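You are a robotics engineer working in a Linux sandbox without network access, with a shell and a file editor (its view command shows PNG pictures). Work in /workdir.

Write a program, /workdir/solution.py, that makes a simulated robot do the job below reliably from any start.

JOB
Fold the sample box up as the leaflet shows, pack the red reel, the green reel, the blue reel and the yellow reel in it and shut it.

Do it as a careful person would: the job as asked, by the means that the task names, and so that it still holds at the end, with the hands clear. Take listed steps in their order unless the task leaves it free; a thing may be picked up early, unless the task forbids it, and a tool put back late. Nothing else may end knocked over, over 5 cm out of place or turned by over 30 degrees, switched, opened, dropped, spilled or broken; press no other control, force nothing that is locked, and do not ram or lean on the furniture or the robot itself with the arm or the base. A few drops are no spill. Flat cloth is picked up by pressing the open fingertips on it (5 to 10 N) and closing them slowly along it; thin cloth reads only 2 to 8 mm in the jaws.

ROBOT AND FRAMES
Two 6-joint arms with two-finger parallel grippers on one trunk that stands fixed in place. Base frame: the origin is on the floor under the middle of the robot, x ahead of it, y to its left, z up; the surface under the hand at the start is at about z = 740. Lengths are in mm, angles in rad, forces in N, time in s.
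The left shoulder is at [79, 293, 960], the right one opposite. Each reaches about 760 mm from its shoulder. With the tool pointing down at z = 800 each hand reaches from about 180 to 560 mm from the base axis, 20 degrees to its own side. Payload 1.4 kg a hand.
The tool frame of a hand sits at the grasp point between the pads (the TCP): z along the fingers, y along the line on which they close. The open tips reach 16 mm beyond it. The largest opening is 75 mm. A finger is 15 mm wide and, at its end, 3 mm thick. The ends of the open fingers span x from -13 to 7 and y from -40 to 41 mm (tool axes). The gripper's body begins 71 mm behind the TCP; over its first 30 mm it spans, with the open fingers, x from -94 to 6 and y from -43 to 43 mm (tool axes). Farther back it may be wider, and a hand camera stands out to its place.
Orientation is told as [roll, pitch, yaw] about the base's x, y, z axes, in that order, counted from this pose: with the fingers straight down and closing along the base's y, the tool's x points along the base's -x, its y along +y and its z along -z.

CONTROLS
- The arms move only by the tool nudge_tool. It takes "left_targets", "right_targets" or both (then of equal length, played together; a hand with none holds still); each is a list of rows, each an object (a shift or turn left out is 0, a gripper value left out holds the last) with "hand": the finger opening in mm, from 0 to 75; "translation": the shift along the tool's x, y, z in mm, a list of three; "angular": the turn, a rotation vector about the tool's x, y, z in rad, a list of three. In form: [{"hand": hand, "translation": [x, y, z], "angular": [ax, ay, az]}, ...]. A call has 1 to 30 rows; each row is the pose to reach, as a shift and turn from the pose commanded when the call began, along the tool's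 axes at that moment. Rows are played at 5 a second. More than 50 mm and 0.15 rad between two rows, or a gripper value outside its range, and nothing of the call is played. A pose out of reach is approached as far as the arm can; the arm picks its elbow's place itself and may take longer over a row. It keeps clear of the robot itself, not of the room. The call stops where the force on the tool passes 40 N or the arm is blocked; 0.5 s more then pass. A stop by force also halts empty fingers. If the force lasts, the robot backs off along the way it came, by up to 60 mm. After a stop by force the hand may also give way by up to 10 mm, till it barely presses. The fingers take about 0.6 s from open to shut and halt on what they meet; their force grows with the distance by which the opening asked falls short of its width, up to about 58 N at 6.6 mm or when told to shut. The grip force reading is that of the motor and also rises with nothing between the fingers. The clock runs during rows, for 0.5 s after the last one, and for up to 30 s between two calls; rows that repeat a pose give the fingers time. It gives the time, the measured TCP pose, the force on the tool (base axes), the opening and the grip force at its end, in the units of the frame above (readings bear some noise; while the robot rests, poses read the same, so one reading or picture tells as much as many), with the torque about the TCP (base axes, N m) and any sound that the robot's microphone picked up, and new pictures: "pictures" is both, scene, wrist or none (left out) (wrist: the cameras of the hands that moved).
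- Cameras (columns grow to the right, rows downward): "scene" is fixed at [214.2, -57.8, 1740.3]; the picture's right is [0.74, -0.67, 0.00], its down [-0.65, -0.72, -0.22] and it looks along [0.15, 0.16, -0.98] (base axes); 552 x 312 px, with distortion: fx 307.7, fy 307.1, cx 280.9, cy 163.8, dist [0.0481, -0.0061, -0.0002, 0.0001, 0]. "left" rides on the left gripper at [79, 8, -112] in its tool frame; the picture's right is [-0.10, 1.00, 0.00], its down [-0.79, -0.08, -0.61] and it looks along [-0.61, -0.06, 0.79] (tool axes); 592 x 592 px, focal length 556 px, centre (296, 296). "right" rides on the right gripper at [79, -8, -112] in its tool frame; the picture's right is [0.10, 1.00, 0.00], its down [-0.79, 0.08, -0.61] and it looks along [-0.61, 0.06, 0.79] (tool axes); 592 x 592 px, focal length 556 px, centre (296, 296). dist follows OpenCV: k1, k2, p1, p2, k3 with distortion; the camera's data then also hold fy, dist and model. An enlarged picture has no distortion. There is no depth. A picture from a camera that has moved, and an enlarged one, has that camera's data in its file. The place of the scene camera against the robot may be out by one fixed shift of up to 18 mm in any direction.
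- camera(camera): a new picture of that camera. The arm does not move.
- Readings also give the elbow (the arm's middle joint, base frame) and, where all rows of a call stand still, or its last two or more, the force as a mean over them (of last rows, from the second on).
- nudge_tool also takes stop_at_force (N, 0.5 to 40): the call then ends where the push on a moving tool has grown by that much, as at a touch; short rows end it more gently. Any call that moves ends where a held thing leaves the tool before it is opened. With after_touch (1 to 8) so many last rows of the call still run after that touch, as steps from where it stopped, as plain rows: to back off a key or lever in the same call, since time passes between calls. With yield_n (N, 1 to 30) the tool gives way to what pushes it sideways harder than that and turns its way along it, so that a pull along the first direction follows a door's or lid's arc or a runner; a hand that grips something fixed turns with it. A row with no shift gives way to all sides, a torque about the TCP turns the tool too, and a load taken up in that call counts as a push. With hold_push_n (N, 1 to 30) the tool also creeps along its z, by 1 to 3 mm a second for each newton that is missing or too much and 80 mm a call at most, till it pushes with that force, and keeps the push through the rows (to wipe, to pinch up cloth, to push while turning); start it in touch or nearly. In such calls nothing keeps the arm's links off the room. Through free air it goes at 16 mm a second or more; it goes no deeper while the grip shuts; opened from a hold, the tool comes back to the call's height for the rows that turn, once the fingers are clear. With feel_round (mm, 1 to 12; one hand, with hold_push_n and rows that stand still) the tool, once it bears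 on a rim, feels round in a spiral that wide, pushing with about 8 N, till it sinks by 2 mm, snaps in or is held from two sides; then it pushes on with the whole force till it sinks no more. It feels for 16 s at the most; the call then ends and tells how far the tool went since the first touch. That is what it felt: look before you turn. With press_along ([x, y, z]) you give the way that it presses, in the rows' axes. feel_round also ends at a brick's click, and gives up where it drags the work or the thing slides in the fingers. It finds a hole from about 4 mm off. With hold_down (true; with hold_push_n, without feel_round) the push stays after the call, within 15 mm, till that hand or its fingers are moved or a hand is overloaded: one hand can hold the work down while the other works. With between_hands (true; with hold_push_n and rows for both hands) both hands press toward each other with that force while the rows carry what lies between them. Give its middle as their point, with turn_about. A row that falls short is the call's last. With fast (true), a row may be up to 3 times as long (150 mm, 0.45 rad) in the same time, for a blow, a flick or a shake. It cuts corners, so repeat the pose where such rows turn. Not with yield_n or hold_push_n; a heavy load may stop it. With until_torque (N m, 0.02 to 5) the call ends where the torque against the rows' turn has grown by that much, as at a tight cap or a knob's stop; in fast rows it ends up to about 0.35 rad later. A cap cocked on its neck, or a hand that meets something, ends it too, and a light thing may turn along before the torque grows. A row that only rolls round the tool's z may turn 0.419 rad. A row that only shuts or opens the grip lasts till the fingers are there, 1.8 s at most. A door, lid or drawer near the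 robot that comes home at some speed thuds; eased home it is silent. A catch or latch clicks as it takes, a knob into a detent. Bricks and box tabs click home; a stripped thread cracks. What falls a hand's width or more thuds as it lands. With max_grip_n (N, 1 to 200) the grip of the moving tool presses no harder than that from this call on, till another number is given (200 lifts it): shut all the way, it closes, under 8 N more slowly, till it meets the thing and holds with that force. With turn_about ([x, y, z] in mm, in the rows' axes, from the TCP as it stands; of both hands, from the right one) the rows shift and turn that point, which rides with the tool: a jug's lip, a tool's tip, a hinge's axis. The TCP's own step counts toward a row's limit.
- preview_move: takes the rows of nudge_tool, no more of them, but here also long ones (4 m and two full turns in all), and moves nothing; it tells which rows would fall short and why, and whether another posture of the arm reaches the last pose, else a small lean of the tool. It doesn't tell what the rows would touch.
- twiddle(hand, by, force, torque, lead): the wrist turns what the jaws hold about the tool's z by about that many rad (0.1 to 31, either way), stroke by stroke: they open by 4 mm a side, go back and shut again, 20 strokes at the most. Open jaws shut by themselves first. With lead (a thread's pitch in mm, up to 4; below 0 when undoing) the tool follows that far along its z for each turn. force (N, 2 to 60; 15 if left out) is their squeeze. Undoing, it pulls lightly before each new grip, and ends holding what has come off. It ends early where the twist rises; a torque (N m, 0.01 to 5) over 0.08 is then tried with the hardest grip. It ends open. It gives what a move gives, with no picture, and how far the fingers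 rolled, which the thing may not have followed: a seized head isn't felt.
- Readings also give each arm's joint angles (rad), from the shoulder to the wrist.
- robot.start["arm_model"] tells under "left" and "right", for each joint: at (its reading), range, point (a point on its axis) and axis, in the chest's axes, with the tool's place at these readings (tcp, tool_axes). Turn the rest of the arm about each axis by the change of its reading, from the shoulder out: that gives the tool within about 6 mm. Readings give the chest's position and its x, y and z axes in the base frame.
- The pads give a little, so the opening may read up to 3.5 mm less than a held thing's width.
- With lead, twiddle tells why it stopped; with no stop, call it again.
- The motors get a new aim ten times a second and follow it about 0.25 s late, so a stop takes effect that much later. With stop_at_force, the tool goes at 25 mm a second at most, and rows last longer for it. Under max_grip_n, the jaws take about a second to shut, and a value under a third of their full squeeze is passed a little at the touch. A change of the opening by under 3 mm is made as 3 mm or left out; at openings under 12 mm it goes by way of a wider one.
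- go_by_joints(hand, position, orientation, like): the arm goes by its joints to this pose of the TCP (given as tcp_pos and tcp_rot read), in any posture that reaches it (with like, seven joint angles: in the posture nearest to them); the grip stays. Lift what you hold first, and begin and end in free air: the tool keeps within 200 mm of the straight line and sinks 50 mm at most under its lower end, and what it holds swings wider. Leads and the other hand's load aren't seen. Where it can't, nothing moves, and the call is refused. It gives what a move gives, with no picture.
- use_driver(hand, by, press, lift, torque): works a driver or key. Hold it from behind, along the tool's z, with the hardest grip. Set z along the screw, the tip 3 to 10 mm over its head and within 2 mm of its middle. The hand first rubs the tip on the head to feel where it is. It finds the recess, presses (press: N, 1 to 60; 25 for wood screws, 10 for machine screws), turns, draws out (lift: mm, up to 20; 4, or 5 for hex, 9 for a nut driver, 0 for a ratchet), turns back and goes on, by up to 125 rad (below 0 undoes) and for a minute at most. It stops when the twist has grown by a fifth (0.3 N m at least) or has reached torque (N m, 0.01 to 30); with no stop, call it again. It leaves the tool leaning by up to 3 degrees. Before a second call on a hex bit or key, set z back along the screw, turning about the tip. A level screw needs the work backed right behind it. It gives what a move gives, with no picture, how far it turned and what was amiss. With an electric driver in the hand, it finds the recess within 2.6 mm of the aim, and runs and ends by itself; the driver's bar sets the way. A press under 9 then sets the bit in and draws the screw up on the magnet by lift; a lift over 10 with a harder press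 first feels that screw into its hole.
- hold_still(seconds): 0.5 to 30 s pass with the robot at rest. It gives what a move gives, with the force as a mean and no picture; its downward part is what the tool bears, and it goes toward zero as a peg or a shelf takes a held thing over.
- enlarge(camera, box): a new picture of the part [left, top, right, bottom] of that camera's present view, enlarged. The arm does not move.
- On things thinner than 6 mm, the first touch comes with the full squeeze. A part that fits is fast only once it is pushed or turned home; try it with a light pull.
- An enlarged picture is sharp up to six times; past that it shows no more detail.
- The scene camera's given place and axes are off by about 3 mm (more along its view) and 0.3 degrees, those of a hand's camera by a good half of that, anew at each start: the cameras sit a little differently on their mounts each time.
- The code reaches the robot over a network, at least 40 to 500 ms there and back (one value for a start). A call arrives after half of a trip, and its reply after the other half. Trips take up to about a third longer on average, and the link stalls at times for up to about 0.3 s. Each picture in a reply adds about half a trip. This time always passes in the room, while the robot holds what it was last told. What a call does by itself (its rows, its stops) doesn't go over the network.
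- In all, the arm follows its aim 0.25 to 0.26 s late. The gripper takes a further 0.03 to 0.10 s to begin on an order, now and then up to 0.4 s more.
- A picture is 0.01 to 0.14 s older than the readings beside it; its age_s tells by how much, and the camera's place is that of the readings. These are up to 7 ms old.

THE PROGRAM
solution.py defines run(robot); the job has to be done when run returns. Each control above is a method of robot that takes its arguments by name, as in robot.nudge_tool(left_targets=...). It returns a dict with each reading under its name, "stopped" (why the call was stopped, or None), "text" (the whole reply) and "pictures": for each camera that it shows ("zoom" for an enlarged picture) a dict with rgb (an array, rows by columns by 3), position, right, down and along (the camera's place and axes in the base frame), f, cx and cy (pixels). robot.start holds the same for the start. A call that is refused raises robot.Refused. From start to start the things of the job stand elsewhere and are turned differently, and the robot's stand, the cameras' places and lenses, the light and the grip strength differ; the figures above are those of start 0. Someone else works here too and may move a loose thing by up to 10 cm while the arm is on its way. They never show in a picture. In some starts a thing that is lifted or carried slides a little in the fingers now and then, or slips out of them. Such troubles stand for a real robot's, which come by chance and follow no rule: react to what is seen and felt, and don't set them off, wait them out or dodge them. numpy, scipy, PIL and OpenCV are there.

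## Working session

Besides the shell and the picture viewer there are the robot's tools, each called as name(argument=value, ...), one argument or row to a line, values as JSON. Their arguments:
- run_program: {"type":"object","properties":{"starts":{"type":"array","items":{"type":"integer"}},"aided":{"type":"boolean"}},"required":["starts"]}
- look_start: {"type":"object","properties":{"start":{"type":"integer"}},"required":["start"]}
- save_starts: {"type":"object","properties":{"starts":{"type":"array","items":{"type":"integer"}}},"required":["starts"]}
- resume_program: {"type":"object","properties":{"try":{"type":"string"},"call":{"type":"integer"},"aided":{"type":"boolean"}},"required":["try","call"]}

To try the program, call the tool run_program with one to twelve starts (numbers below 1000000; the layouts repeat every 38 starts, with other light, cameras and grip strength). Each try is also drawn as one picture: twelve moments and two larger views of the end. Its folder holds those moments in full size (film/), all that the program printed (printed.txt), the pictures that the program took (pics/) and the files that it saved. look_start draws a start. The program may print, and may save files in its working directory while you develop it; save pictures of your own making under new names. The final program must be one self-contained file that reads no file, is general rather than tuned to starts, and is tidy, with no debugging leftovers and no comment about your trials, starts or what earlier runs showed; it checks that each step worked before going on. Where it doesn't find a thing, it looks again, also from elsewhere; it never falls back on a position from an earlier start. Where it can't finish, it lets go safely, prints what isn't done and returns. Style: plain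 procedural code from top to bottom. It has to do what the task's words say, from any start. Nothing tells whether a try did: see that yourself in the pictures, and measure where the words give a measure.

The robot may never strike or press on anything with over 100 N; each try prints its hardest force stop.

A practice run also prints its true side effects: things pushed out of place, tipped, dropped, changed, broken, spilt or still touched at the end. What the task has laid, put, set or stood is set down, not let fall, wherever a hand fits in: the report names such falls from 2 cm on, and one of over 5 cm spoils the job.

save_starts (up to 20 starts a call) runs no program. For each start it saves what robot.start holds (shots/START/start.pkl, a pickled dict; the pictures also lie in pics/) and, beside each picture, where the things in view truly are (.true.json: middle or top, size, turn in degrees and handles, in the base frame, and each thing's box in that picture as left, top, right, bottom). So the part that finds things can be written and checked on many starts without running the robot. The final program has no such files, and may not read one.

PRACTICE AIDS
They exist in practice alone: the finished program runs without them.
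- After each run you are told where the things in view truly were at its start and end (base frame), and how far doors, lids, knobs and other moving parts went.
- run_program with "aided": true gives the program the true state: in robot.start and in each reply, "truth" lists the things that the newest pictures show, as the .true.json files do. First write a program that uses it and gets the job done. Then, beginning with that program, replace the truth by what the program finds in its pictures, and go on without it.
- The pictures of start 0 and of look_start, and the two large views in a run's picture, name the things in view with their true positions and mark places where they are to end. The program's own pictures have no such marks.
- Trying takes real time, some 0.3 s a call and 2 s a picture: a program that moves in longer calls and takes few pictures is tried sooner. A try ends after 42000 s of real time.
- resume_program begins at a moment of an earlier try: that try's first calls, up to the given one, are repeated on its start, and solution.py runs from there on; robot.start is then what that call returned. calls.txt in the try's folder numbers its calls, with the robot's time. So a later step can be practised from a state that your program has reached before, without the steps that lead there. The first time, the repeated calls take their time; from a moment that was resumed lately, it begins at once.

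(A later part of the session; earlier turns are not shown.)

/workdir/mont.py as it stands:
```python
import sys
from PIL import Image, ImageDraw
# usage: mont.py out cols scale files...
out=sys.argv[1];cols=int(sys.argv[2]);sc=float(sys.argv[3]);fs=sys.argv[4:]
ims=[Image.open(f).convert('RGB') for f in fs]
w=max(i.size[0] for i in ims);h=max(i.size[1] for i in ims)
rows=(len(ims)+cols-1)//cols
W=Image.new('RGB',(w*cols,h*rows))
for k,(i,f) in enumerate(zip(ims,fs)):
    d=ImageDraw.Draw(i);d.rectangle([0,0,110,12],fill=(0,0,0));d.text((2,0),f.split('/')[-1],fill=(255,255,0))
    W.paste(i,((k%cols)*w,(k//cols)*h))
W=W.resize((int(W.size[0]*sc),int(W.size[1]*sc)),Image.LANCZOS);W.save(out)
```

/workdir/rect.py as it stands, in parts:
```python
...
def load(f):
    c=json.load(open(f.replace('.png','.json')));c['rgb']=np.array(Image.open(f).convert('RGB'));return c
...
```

View /workdir/pics/a.png

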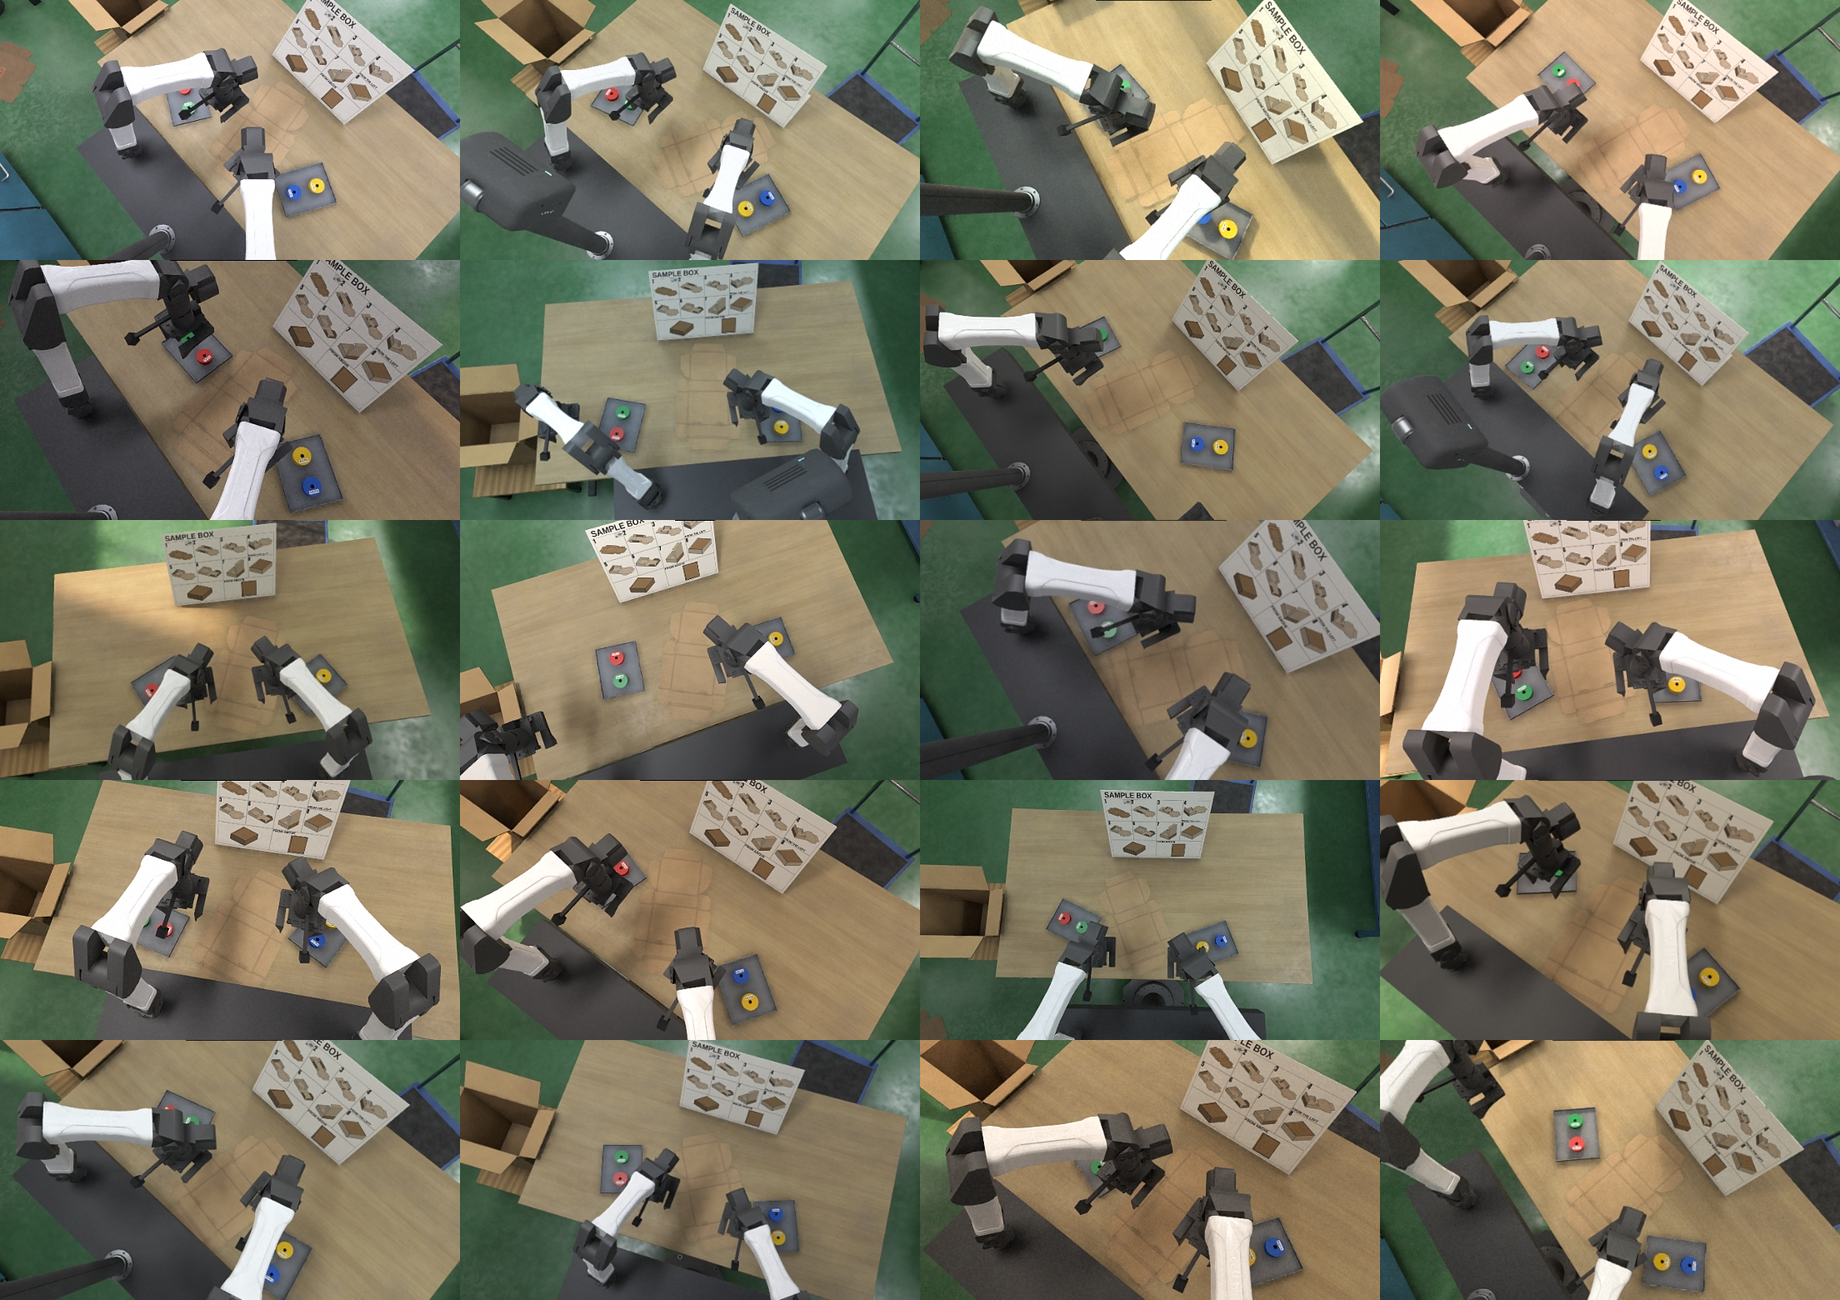

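```bash
cd /workdir; mkdir -p dev; cat > dev/kin.py <<'EOF'
import numpy as np
from scipy.spatial.transform import Rotation as Rot
R0=np.diag([-1.,1.,-1.])
JOINTS=[0,1,3,4,5,6]
def rpy(r): return Rot.from_euler('xyz',r).as_matrix()@R0
def to_rpy(R): return Rot.from_matrix(R@R0).as_euler('xyz')
def unit(v): v=np.asarray(v,float); return v/np.linalg.norm(v)
def rot(axis,a):
    x,y,z=axis;K=np.array([[0,-z,y],[z,0,-x],[-y,x,0]])
    return np.eye(3)+np.sin(a)*K+(1-np.cos(a))*K@K
def rotvec(R): return Rot.from_matrix(R).as_rotvec()
def make_model(start,h):
    m=start['arm_model'][h];c=np.array(start['chest position'])
    return dict(at=np.array(m['at'])[JOINTS],lim=np.array(m['range'])[JOINTS],pt=np.array(m['point'])[JOINTS]+c,
      ax=np.array([unit(m['axis'][j]) for j in JOINTS]),p=np.array(m['tcp'])+c,R=Rot.from_matrix(np.array(m['tool_axes']).T).as_matrix())
def fk(m,q,full=False):
    R=np.eye(3);t=np.zeros(3);P=[];A=[]
    for i in range(6):
        P.append(R@m['pt'][i]+t);A.append(R@m['ax'][i])
        Ri=rot(m['ax'][i],q[i]-m['at'][i]);t=t+R@(m['pt'][i]-Ri@m['pt'][i]);R=R@Ri
    p=R@m['p']+t;Rt=R@m['R']
    if full:return p,Rt,np.array(P),np.array(A)
    return p,Rt
def jac(m,q):
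    p,R,P,A=fk(m,q,True)
    return p,R,np.vstack([np.cross(A,p-P).T,A.T])
def ik(m,p,R,q0,it=40):
    q=np.array(q0,float);W=np.array([1,1,1,200,200,200.])
    for _ in range(it):
        pc,Rc,J=jac(m,q);e=np.r_[p-pc,rotvec(R@Rc.T)]*W
        if np.abs(e).max()<.05:break
        J=J*W[:,None];d=np.linalg.solve(J.T@J+25*np.eye(6),J.T@e)
        q=q+d*min(1,.4/np.abs(d).max())
    return q,np.abs(e).max(),np.minimum(q-m['lim'][:,0],m['lim'][:,1]-q)
EOF
cat > dev/t1.py <<'EOF'
import sys;sys.path.insert(0,'dev')
from kin import *
import pickle
np.set_printoptions(precision=2,suppress=True,linewidth=160)
s=pickle.load(open('shots/0/start.pkl','rb'))
m=make_model(s,'right')
q=np.array([0.435, -0.602, 2.419, 0.932, 1.716, 0.328]);p,R=fk(m,q);print(p,to_rpy(R))
p,R,P,A=fk(m,[0,0,1.57,0,1.57,0],True);print(p,R,P,A,sep='\n')
for z in (760,850,950):
  for pit in (-1.2,-.8,-.4,0,.3,.6,.9):
    line=''
    for r in range(100,760,20):
        q,e,mg=ik(m,np.array([60+r,-300,z]),rpy([0,pit,0]),m['at'])
        line+= '#' if e<1 and mg.min()>.02 else ('.' if e>=1 else str(np.argmin(mg)+1))
    print(z,'%5.1f'%pit,line)
EOF
python3 dev/t1.py
```

```text
[ 224.45 -234.87  937.71] [-0.   -0.42  0.08]
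[ 565.53 -299.93 1240.29]
[[ 0. -0.  1.]
 [-0.  1.  0.]
 [-1. -0.  0.]]
[[  60.3  -300.1   919.  ]
 [  80.31 -300.11  959.9 ]
 [  80.24 -300.08 1223.87]
 [ 325.24 -300.13 1284.06]
 [ 399.23 -300.14 1323.6 ]
 [ 434.55 -300.08 1284.09]]
[[ 0.  0.  1.]
 [ 0.  1.  0.]
 [ 0.  1. -0.]
 [ 0.  1. -0.]
 [ 0. -0. -1.]
 [ 1.  0.  0.]]
760  -1.2 4333334444444444#################
760  -0.8 223.3333#####################....
760  -0.4 333######################........
760   0.0 ####################.............
760   0.3 ################4................
760   0.6 ############44...................
760   0.9 ########444......................
850  -1.2 66222233333######################
850  -0.8 22#3#########################....
850  -0.4 ########################.........
850   0.0 ###################..............
850   0.3 ###############4.................
850   0.6 ##########4444...................
850   0.9 #####4444444.....................
950  -1.2 66222###########################.
950  -0.8 ############################.....
950  -0.4 ######################...........
950   0.0 ################44...............
950   0.3 #########444444..................
950   0.6 444444444444.....................
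950   0.9 44444444444......................
```

```bash
cd /workdir; cat > dev/mot.py <<'EOF'
import pickle,os
HANDS=('left','right')
class S: pass
def init(robot):
    S.robot=robot;s=robot.start;S.r=s
    if 'arm_model' in s: S.m={h:make_model(s,h) for h in HANDS}
    else: S.m={h:make_model(pickle.load(open('/workdir/shots/0/start.pkl','rb')),h) for h in HANDS}
    S.cmd={h:pose(h) for h in HANDS};S.log=[]
def pose(h): return np.array(S.r[h+'_tcp_pos'],float),rpy(S.r[h+'_tcp_rot'])
def joints(h): return np.array(S.r[h+'_joint angles'])[JOINTS]
def between(a,b,step=40,turn=.12,n=1):
    w=rotvec(a[1].T@b[1]);n=max(n,int(np.ceil(np.linalg.norm(b[0]-a[0])/step)),int(np.ceil(np.linalg.norm(w)/turn)))
    return [(a[0]+(b[0]-a[0])*i/n,a[1]@Rot.from_rotvec(w*i/n).as_matrix()) for i in range(1,n+1)]
def play(paths,grip=None,pic=None,**opt):
    n=max(len(p) for p in paths.values())
    paths={h:list(p)+[p[-1]]*(n-len(p)) for h,p in paths.items()}
    for k in range(0,n,30):
        a=dict(opt)
        for h,path in paths.items():
            p0,Rc=S.cmd[h];rows=[]
            for p,R in path[k:k+30]:
                rows.append({'translation':(Rc.T@(p-p0)).tolist(),'angular':rotvec(Rc.T@R).tolist()})
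                if grip and h in grip: rows[-1]['hand']=grip[h]
            a[h+'_targets']=rows;S.cmd[h]=path[k:k+30][-1]
        if pic and k+30>=n:a['pictures']=pic
        S.r=S.robot.nudge_tool(**a)
        S.log.append(({h:S.cmd[h] for h in HANDS},S.r))
        short='out of reach' in S.r['text']
        if S.r['stopped'] or short:
            print('  !!',S.r['stopped'],[l for l in S.r['text'].split('\n') if 'reach' in l])
            for h in paths:S.cmd[h]=pose(h)
            break
    return S.r
def move(pic=None,grip=None,step=40,hold=0,opt={},**tg):
    tg={h:(np.array(t[0],float),t[1]) for h,t in tg.items()}
    n=max(len(between(S.cmd[h],t,step)) for h,t in tg.items())
    return play({h:between(S.cmd[h],t,step,n=n)+[t]*hold for h,t in tg.items()},grip,pic,**opt)
def show(tag,*hs):
    for h in hs or HANDS:
        p,R=pose(h);c,Rc=S.cmd[h]
        print(f"{tag} t={S.r['t']} {h[0]} p={np.round(p,1)} p-cmd={np.round(p-c,1)} dR={np.round(rotvec(R@Rc.T),3)} F={S.r[h+'_force']} o={S.r[h+'_opening']}")
def angles(r=None):
    r=r or S.r
    out=[]
    for t in r.get('truth',[]):
        if 'now' in t and t['name'].startswith('sample box'): out.append(f"{t['name'][11:]}={t['now']:.0f}")
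        if t['name']=='sample box': out.append(f"box={t['centre']},{t['yaw']},tilt{t['tilt']}")
    print('   ',', '.join(out))
def frame(z,x):
    z=unit(z);x=unit(np.asarray(x,float)-z*(z@x));return np.column_stack([x,np.cross(z,x),z])
def heading(yaw,lean,roll=0):
    "fingers lean away (towards heading yaw) from straight down; roll about the fingers"
    return rot([0,0,1],yaw)@rot([0,1,0],-lean)@R0@rot([0,0,1],roll)
def dump(name='log.pkl'):
    pickle.dump(S.log,open(name,'wb'))
EOF
cat > mk.sh <<'EOF'
#!/bin/bash
cd /workdir; cat "$@" > solution.py; python3 -c "import ast;ast.parse(open('solution.py').read())"
EOF
chmod +x mk.sh
cat > dev/e1.py <<'EOF'
def run(robot):
    init(robot)
    T={t['name']:t for t in robot.start['truth']}
    c=np.array(T['sample box']['centre'])
    away={'left':([250,420,960],R0),'right':([250,-420,960],R0)}
    move(**away)
    print(robot.preview_move(right_targets=[{'translation':[-500,0,0]}]))
    robot.camera(camera='scene')
    for h,sg in(('left',1),('right',-1)):
        base=np.array([60,300*sg,0]);d=c-base;az=np.arctan2(d[1],d[0]);r=np.hypot(*d[:2])
        for da,dr,z,lean,roll in [(0,-80,930,0,0),(0,-60,850,0,0),(0,-20,800,0,0),(-.25*sg,-80,850,0,0),(.25*sg,-40,850,0,0),(0,-60,850,0,.6),(0,-60,850,0,-.6),(0,-120,800,.4,0),(0,-100,850,-.3,0),(0,-60,800,-.2,0),(0,-40,800,.4,1.),(0,-40,800,.4,-1.),(0,20,850,.3,1.57),(0,20,850,.3,-1.57),(0,-60,850,0,0)]:
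            a=az+da;p=base+np.array([np.cos(a)*(r+dr),np.sin(a)*(r+dr),z]);R=heading(a,lean,roll)
            q,e,mg=ik(S.m[h],p,R,joints(h))
            if e>1 or mg.min()<.03: print('skip');continue
            move('wrist',**{h:(p,R)},hold=2);show('cal',h)
        move(**away)
    move('both',left=([330,130,900],heading(-1.2,.5)),right=([330,-130,900],heading(1.2,.5)),hold=2);show('x')
    move('both',left=([330,100,900],heading(-1.2,.5)),right=([330,-100,850],heading(1.2,.2,1.2)),hold=2,grip={'right':0});show('x')
    move('both',left=([330,100,900],heading(-1.2,.5)),right=([330,-100,850],heading(1.2,.2,-1.2)),hold=2,grip={'left':0});show('x')
    dump()
EOF
./mk.sh dev/kin.py dev/mot.py dev/e1.py
```

```text
(no output)
```

run_program(
  starts=[0],
  aided=true,
)

```text
start 0: the program ran to its end; ended at 109 s after 37 calls; force stops 0; side effects: none; picture: runs/005_start0/film.png
truly, at the start (base frame, mm): sample box middle [408.0, 40.0, 741.0], turned -78.0 degrees; reel middle [358.0, 402.0, 754.0], turned 152.0 degrees; sample box inside top [410.0, 41.0, 743.0], turned -78.0 degrees; reel middle [316.0, 322.0, 754.0], turned 152.0 degrees; reel middle [393.0, -199.0, 754.0], turned -117.0 degrees; reel middle [473.0, -239.0, 754.0], turned -117.0 degrees; sample box left side middle [387.0, 144.0, 741.0], turned to -0.0 degrees (shut 90.0, open 0.0); sample box left front ear middle [291.0, 124.0, 741.0], turned to -0.0 degrees (shut 90.0, open 0.0); sample box inner wall middle [261.0, 9.0, 741.0], turned to 0.0 degrees (shut 90.0, open 0.0); sample box wall top middle [288.0, 15.0, 741.0], turned to -0.0 degrees (shut 90.0, open 0.0); sample box front wall middle [315.0, 21.0, 741.0], turned to -0.0 degrees (shut 90.0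, open 0.0); sample box right front ear middle [335.0, -83.0, 741.0], turned to -0.0 degrees (shut 90.0, open 0.0); sample box left back ear middle [480.0, 163.0, 741.0], turned to 0.0 degrees (shut 90.0, open 0.0); first sample tray middle [337.0, 362.0, 746.0], turned 152.0 degrees; sample box right side middle [430.0, -63.0, 741.0], turned to -0.0 degrees (shut 90.0, open 0.0); sample box back wall middle [502.0, 60.0, 741.0], turned to -0.0 degrees (shut 90.0, open 0.0)
truly, at the end (base frame, mm): sample box middle [408.0, 40.0, 741.0], turned -78.0 degrees; reel middle [358.0, 402.0, 754.0], turned 152.0 degrees; sample box inside top [410.0, 41.0, 743.0], turned -78.0 degrees; reel middle [393.0, -199.0, 754.0], turned -117.0 degrees; reel middle [473.0, -239.0, 754.0], turned -117.0 degrees; sample box right front ear middle [335.0, -83.0, 741.0], turned to -0.0 degrees (shut 90.0, open 0.0); sample box right side middle [430.0, -63.0, 741.0], turned to -0.0 degrees (shut 90.0, open 0.0); sample box front wall middle [315.0, 21.0, 741.0], turned to -0.0 degrees (shut 90.0, open 0.0); sample box wall top middle [288.0, 15.0, 741.0], turned to -0.0 degrees (shut 90.0, open 0.0); sample box left front ear middle [291.0, 124.0, 741.0], turned to -0.0 degrees (shut 90.0, open 0.0); sample box inner wall middle [261.0, 9.0, 741.0], turned to 0.0 degrees (shut 90.0, open 0.0); sample box left side middle [387.0, 144.0, 741.0], turned to -0.0 degrees (shut 90.0, open 0.0); second sample tray middle [433.0, -219.0, 746.0], turned -117.0 degrees; sample box left back ear middle [480.0, 163.0, 741.0], turned to 0.0 degrees (shut 90.0, open 0.0); sample box right back ear middle [523.0, -43.0, 741.0], turned to 0.0 degrees (shut 90.0, open 0.0); sample box back wall middle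 [502.0, 60.0, 741.0], turned to -0.0 degrees (shut 90.0, open 0.0)
truly, parts that move: sample box left side turns from 90 (shut) to 0 (open) degrees: -0 at the start, -0 to -0 on the way, -0 at the end; sample box left front ear turns from 90 (shut) to 0 (open) degrees: -0 at the start, -0 to -0 on the way, -0 at the end; sample box inner wall turns from 90 (shut) to 0 (open) degrees: 0 at the start, 0 to 0 on the way, 0 at the end; sample box wall top turns from 90 (shut) to 0 (open) degrees: -0 at the start, -0 to -0 on the way, -0 at the end; sample box front wall turns from 90 (shut) to 0 (open) degrees: -0 at the start, -0 to -0 on the way, -0 at the end; sample box right front ear turns from 90 (shut) to 0 (open) degrees: -0 at the start, -0 to -0 on the way, -0 at the end; sample box left back ear turns from 90 (shut) to 0 (open) degrees: 0 at the start, 0 to 0 on the way, 0 at the end; sample box right side turns from 90 (shut) to 0 (open) degrees: -0 at the start, -0 to -0 on the way, -0 at the end
 p-cmd=[ 2.2 -1.6 -1.6] dR=[-0.005  0.004  0.013] F=[2.1, -0.5, -0.2] o=75.1
cal t=44.1 l p=[423.2  27.9 844.7] p-cmd=[-0.8 -0.1 -5.3] dR=[ 0.014  0.013 -0.008] F=[3.0, -3.0, 0.6] o=75.1
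cal t=48.0 l p=[361.6  74.2 852.3] p-cmd=[ 1.7 -1.7  2.3] dR=[-0.016 -0.006  0.008] F=[0.6, -0.6, 1.0] o=75.1
cal t=53.8 r p=[350.2 -16.4 934.2] p-cmd=[-0.6 -0.5  4.2] dR=[ 0.006 -0.001 -0.006] F=[-4.3, -5.6, -2.2] o=75.1
cal t=55.5 r p=[365.7   0.  858.4] p-cmd=[0.6 1.9 8.4] dR=[ 0.011 -0.004 -0.008] F=[-0.1, -1.9, 2.4] o=75.1
cal t=57.0 r p=[393.5  27.1 806.1] p-cmd=[-0.2  1.1  6.1] dR=[ 0.007 -0.003 -0.008] F=[-0.7, -0.9, 1.1] o=75.1
cal t=58.9 r p=[271.6  44.3 841.6] p-cmd=[ 0.1 -2.9 -8.4] dR=[-0.013  0.014  0.001] F=[1.6, 1.2, -1.4] o=75.1
cal t=61.1 r p=[447.2 -78.2 854.9] p-cmd=[ 0.5 -1.5  4.9] dR=[ 0.002 -0.007 -0.001] F=[-11.9, -6.3, -1.1] o=75.1
cal t=62.8 r p=[365.6  -4.6 844.9] p-cmd=[ 0.5 -2.7 -5.1] dR=[-0.003  0.007  0.009] F=[3.4, 2.4, -0.6] o=75.1
cal t=65.9 r p=[364.7  -4.1 846.1] p-cmd=[-0.4 -2.2 -3.9] dR=[-0.01   0.011 -0.011] F=[2.7, 1.4, 0.4] o=75.1
cal t=68.2 r p=[319.3 -42.4 796.4] p-cmd=[-2.9  1.5 -3.6] dR=[-0.005  0.012  0.018] F=[2.6, 2.9, -1.5] o=75.1
skip
cal t=70.5 r p=[366.2   2.3 807.3] p-cmd=[1.1 4.2 7.3] dR=[ 0.008 -0.018  0.011] F=[2.1, 2.4, 1.6] o=75.1
cal t=73.5 r p=[376.   12.9 793.9] p-cmd=[-3.4  0.9 -6.1] dR=[-0.007  0.017  0.015] F=[3.6, 3.5, -1.7] o=75.1
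cal t=78.0 r p=[378.1  10.8 794.1] p-cmd=[-1.3 -1.2 -5.9] dR=[-0.005  0.018 -0.006] F=[2.4, 3.8, -1.9] o=75.1
cal t=83.5 r p=[423.1  54.9 844.7] p-cmd=[ 0.8  0.9 -5.3] dR=[-0.011 -0.004  0.007] F=[3.2, 2.8, -0.5] o=75.1
cal t=90.0 r p=[421.8  51.8 841.6] p-cmd=[-0.5 -2.2 -8.4] dR=[-0.005  0.018 -0.012] F=[4.8, 4.4, -0.4] o=75.1
cal t=93.8 r p=[366.6   1.  854.2] p-cmd=[1.5 2.9 4.2] dR=[ 0.003 -0.013  0.012] F=[-1.5, -0.4, -0.3] o=75.1
x t=100.1 l p=[327.1 132.9 901. ] p-cmd=[-2.9  2.9  1. ] dR=[0.01  0.011 0.012] F=[-2.3, 1.1, -0.1] o=75.1
x t=100.1 r p=[ 325.6 -134.1  902.7] p-cmd=[-4.4 -4.1  2.7] dR=[-0.009  0.007 -0.016] F=[-2.0, -1.4, 1.2] o=75.1
x t=103.5 l p=[326.  103.1 899.4] p-cmd=[-4.   3.1 -0.6] dR=[-0.001  0.013 -0.003] F=[-1.6, 2.1, -0.8] o=75.1
x t=103.5 r p=[328.9 -98.7 851.2] p-cmd=[-1.1  1.3  1.2] dR=[ 0.007 -0.005  0.007] F=[-4.3, -2.6, -1.2] o=0.0
x t=108.7 l p=[325.8 102.2 899.6] p-cmd=[-4.2  2.2 -0.4] dR=[-0.     0.011 -0.003] F=[-2.0, 1.7, -0.2] o=0.0
x t=108.7 r p=[ 329.2 -100.3  846.8] p-cmd=[-0.8 -0.3 -3.2] dR=[-0.005  0.014 -0.013] F=[3.4, 3.0, -0.8] o=0.0
```

```bash
cd /workdir; head -c 1200 runs/005_start0/printed.txt; ls runs/005_start0 runs/005_start0/pics | grep -v json | tr '\n' ' '; P=runs/005_start0/pics; python3 mont.py pics/a.png 3 .9 $(ls $P/*_left.png | tail -3) $(ls $P/*_right.png | tail -3);  python3 mont.py pics/b.png 5 .6 $(ls $P/*_right.png | tail -17 | head -14)
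```

```text
{'stopped': None, 'text': 'right hand would fall short: row 1 (row 1: joint 4 at its end (1 is at the shoulder); short by 293.0 mm and 0.0 rad; no clear posture reaches the last pose from here)', 'right hand would fall short': 'row 1 (row 1: joint 4 at its end (1 is at the shoulder); short by 293.0 mm and 0.0 rad; no clear posture reaches the last pose from here)', 'truth': [{'name': 'sample box', 'centre': [408.0, 40.0, 741.0], 'size': [163.0, 143.0, 3.0], 'yaw': -78.0, 'tilt': 0, 'foot_top_z': [740.0, 743.0]}, {'name': 'reel', 'centre': [358.0, 402.0, 754.0], 'size': [54.0, 54.0, 20.0], 'yaw': 152.0, 'tilt': 0, 'foot_top_z': [744.0, 764.0]}, {'name': 'sample box inside', 'top': [410.0, 41.0, 743.0], 'size': [136.0, 106.0], 'yaw': -78.0}, {'name': 'reel', 'centre': [316.0, 322.0, 754.0], 'size': [54.0, 54.0, 20.0], 'yaw': 152.0, 'tilt': 0, 'foot_top_z': [744.0, 764.0]}, {'name': 'reel', 'centre': [393.0, -199.0, 754.0], 'size': [54.0, 54.0, 20.0], 'yaw': -117.0, 'tilt': 0, 'foot_top_z': [744.0, 764.0]}, {'name': 'reel', 'centre': [473.0, -239.0, 754.0], 'size': [54.0, 54.0, 20.0], 'yaw': -117.0, 'tilt': 0, 'foot_top_z': [744.0, 764.0]}, {'name': 'first sample tray', 'centre': [337runs/005_start0: calls.txt film film.png log.pkl pics printed.txt solution.py  runs/005_start0/pics: 000_left.png 000_right.png 000_scene.png 003_scene.png 004_left.png 005_left.png 006_left.png 008_left.png 009_left.png 010_left.png 012_left.png 013_left.png 015_left.png 016_left.png 017_left.png 019_left.png 020_left.png 022_left.png 024_left.png 027_right.png 028_right.png 029_right.png 031_right.png 032_right.png 033_right.png 035_right.png 036_right.png 038_right.png 039_right.png 041_right.png 042_right.png 044_right.png 046_right.png 049_left.png 049_right.png 049_scene.png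 050_left.png 050_right.png 050_scene.png 051_left.png 051_right.png 051_scene.png 
```

View /workdir/pics/a.png

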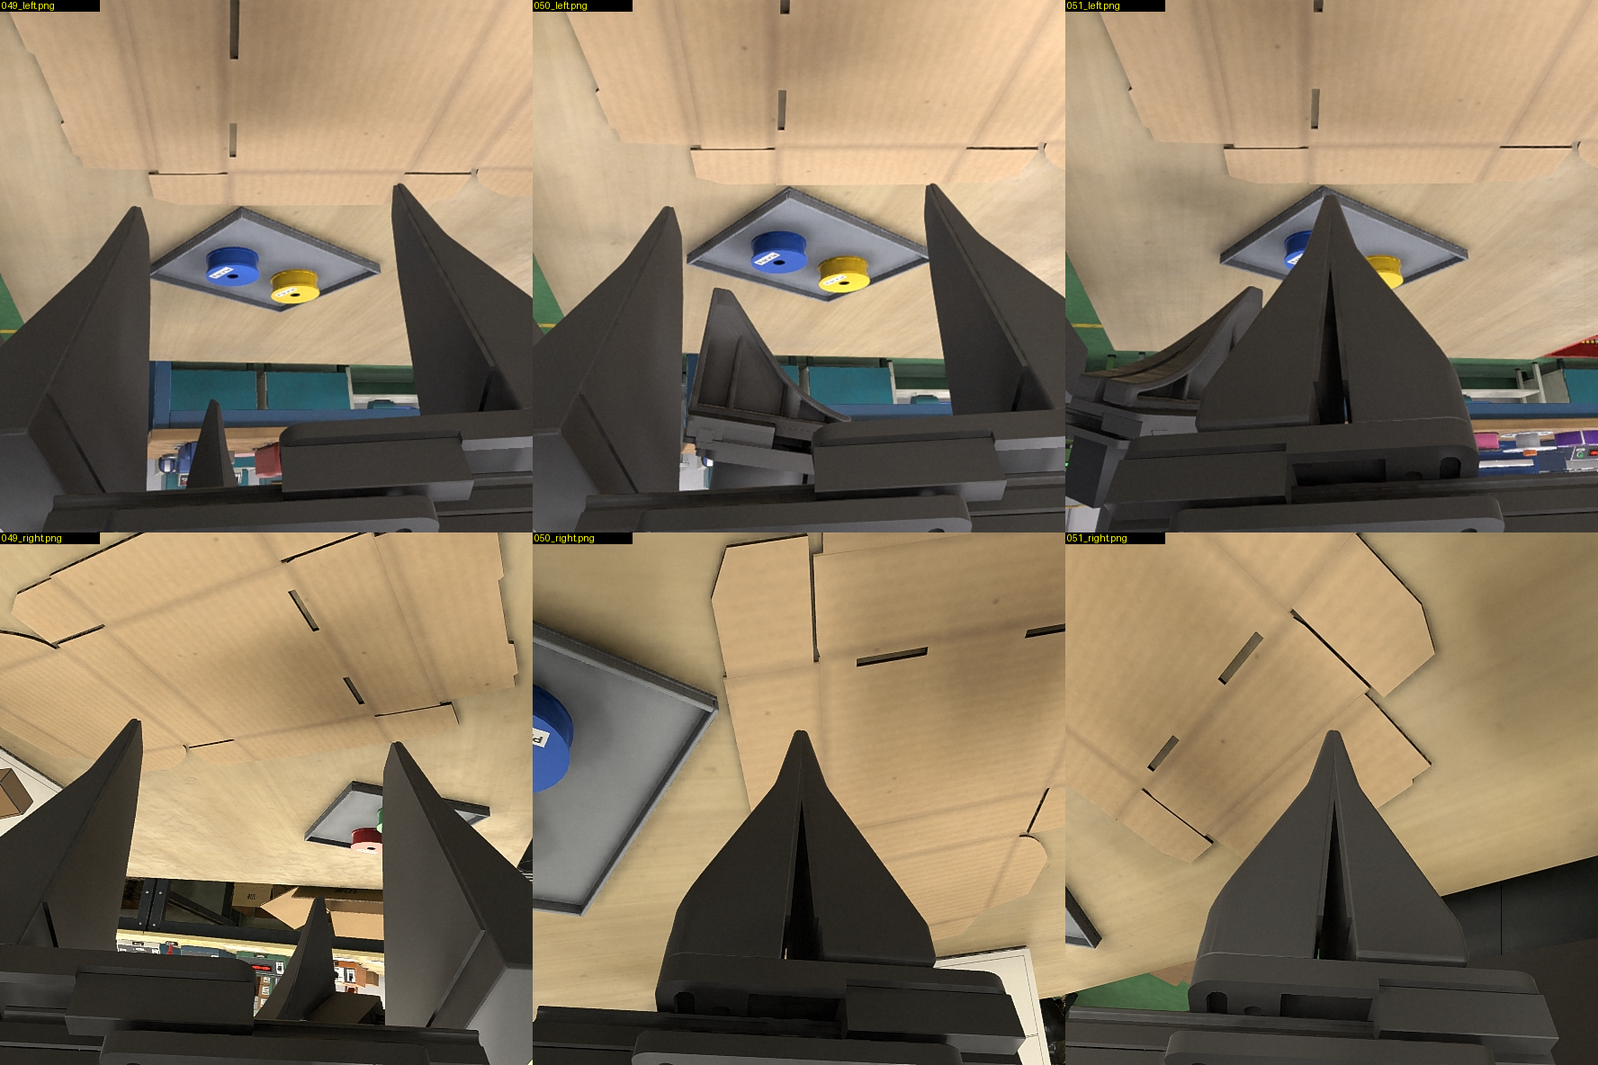

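View /workdir/pics/b.png

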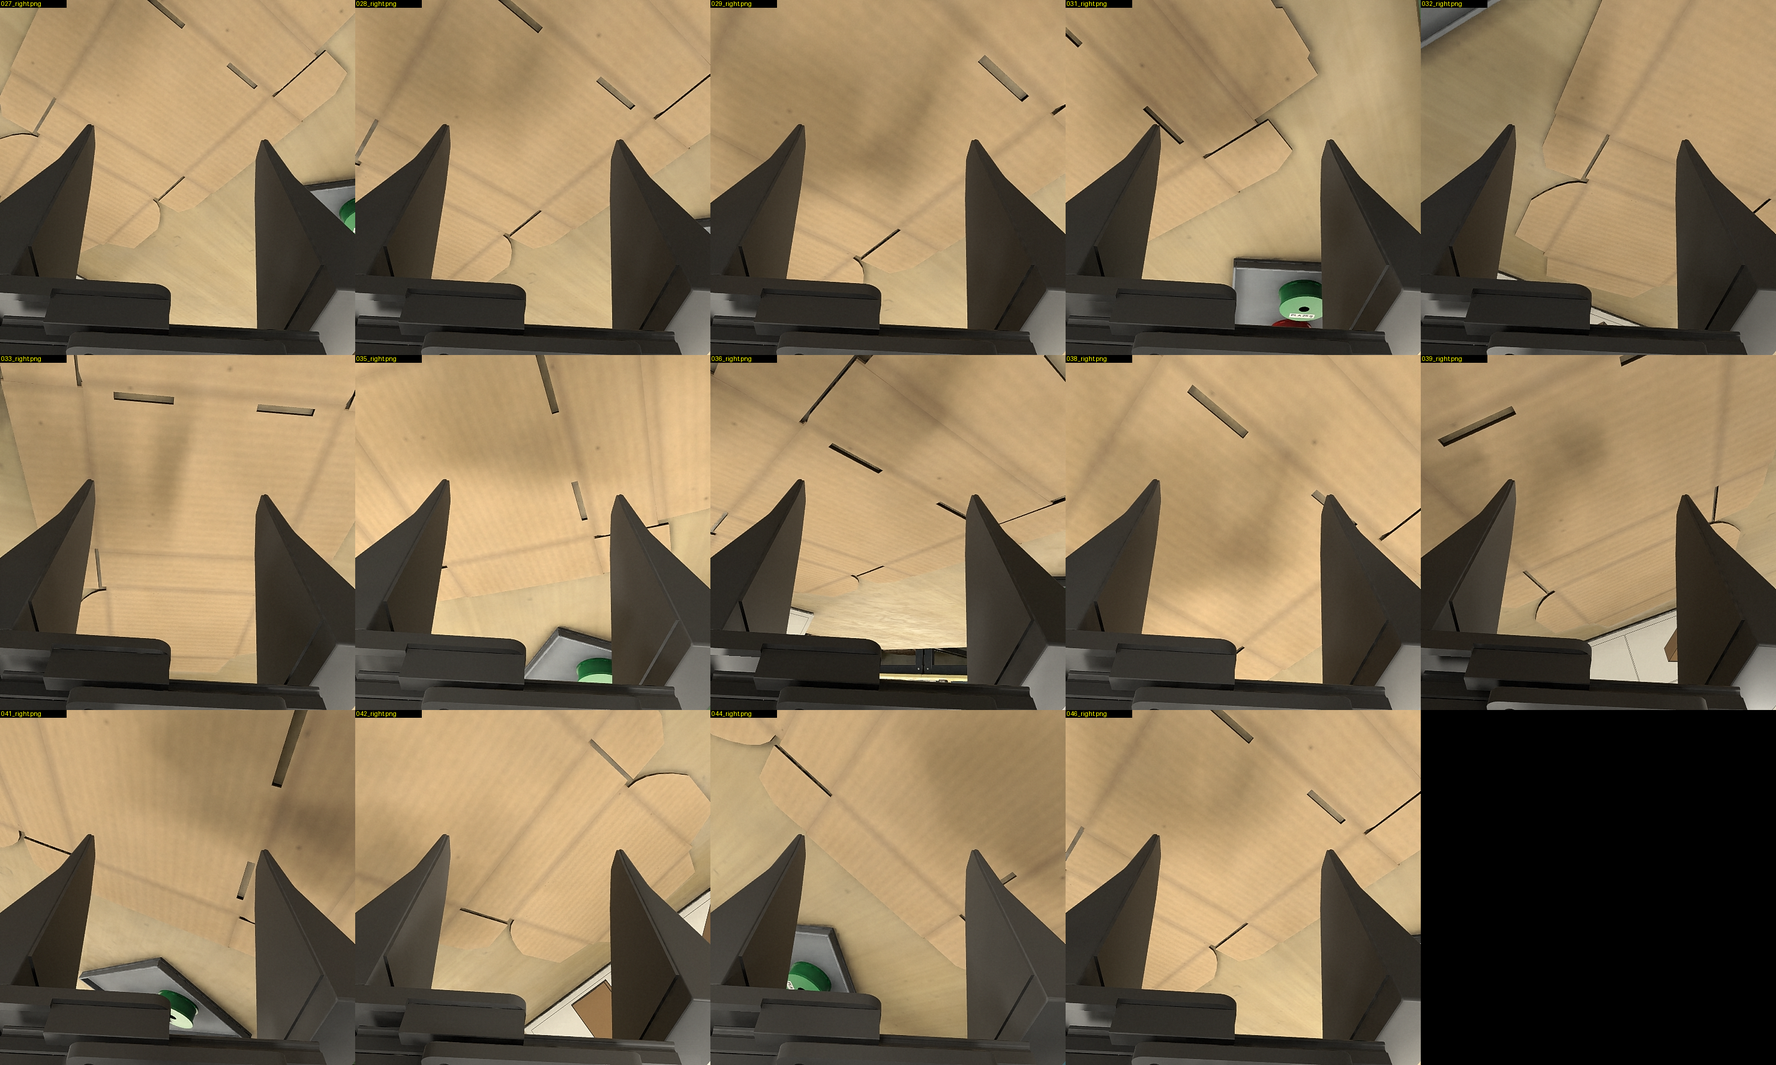

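```bash
cd /workdir; cat > dev/t2.py <<'EOF'
import json,glob,numpy as np,collections
D=collections.defaultdict(list)
for s in range(20):
    T={}
    for c in('scene','left','right'):
        for t in json.load(open(f'shots/{s}/pics/000_{c}.true.json'))['things']: T[t['name']]=t
    b=T['sample box'];c=np.array(b['centre']);yaw=np.radians(b['yaw']+90)
    R=np.array([[np.cos(yaw),np.sin(yaw),0],[-np.sin(yaw),np.cos(yaw),0],[0,0,1]])
    for n,t in T.items():
        if 'pivot' in t and n.startswith('sample'):
            D[n].append(np.r_[R@(t['pivot']-c),R@(t['centre']-c),R@(t.get('handles',[c])[0]-c),t['pivot'][2]])
np.set_printoptions(precision=1,suppress=True,linewidth=150)
for n,v in D.items():print(n.ljust(30),len(v),np.mean(v,0))
EOF
python3 dev/t2.py
```

```text
sample box left side           18 [ -0.1  81.5   0.    0.  105.7   0.    0.    0.    0.  741. ]
sample box left front ear      19 [ -68.1  106.3    0.   -97.5  105.7    0.  -120.2   95.9    0.   741. ]
sample box inner wall          17 [-126.4    0.1    0.  -150.3    0.3    0.  -165.8    0.3    0.   741. ]
sample box wall top            17 [-119.7    0.2    0.  -123.2    0.3    0.     0.     0.     0.   741. ]
sample box front wall          19 [-71.7   0.1   0.  -95.9   0.2   0.    0.    0.    0.  741. ]
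sample box right front ear     19 [ -68.4 -106.2    0.   -97.5 -105.5    0.  -120.4 -101.1    0.   741. ]
sample box left back ear       12 [ 68.2 106.2   0.   95.2 105.2   0.  115.8  95.8   0.  741. ]
sample box right side          20 [  -0.1  -81.5    0.    -0.2 -105.7    0.     0.     0.     0.   741. ]
sample box back wall           14 [ 71.5  -0.    0.   95.6  -0.1   0.    0.    0.    0.  741. ]
sample box right back ear      13 [  67.9 -106.4    0.    94.9 -105.6    0.   115.3 -101.3    0.   741. ]
sample box left lid wing       3 [186.7  77.2   0.  189.5  95.    0.  200.5 108.9   0.  741. ]
sample box right lid wing      4 [ 186.2  -76.6    0.   189.3  -94.9    0.   200.3 -108.4    0.   741. ]
```

```bash
cd /workdir; cat > dev/t3.py <<'EOF'
import pickle,numpy as np,cv2
from PIL import Image
ims=[]
for s,c in[(0,'right'),(2,'left'),(5,'right'),(8,'left'),(10,'left'),(16,'left')]:
    rgb=pickle.load(open(f'shots/{s}/start.pkl','rb'))['pictures'][c]['rgb']
    l=np.log(cv2.GaussianBlur(rgb.astype(np.float32),(0,0),1.2)+8)
    A=l[...,0]-l[...,1];B=l[...,1]-l[...,2]
    def n(x,k):
        x=x-np.median(x[:200]);return cv2.cvtColor(np.clip(128+x*k,0,255).astype(np.uint8),cv2.COLOR_GRAY2RGB)
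    ims.append(np.vstack([rgb,n(A,1500),n(A-.45*B,1500)]))
Image.fromarray(np.hstack(ims)).resize((1776,888),Image.LANCZOS).save('pics/a.png')
EOF
python3 dev/t3.py
```

```text
(no output)
```

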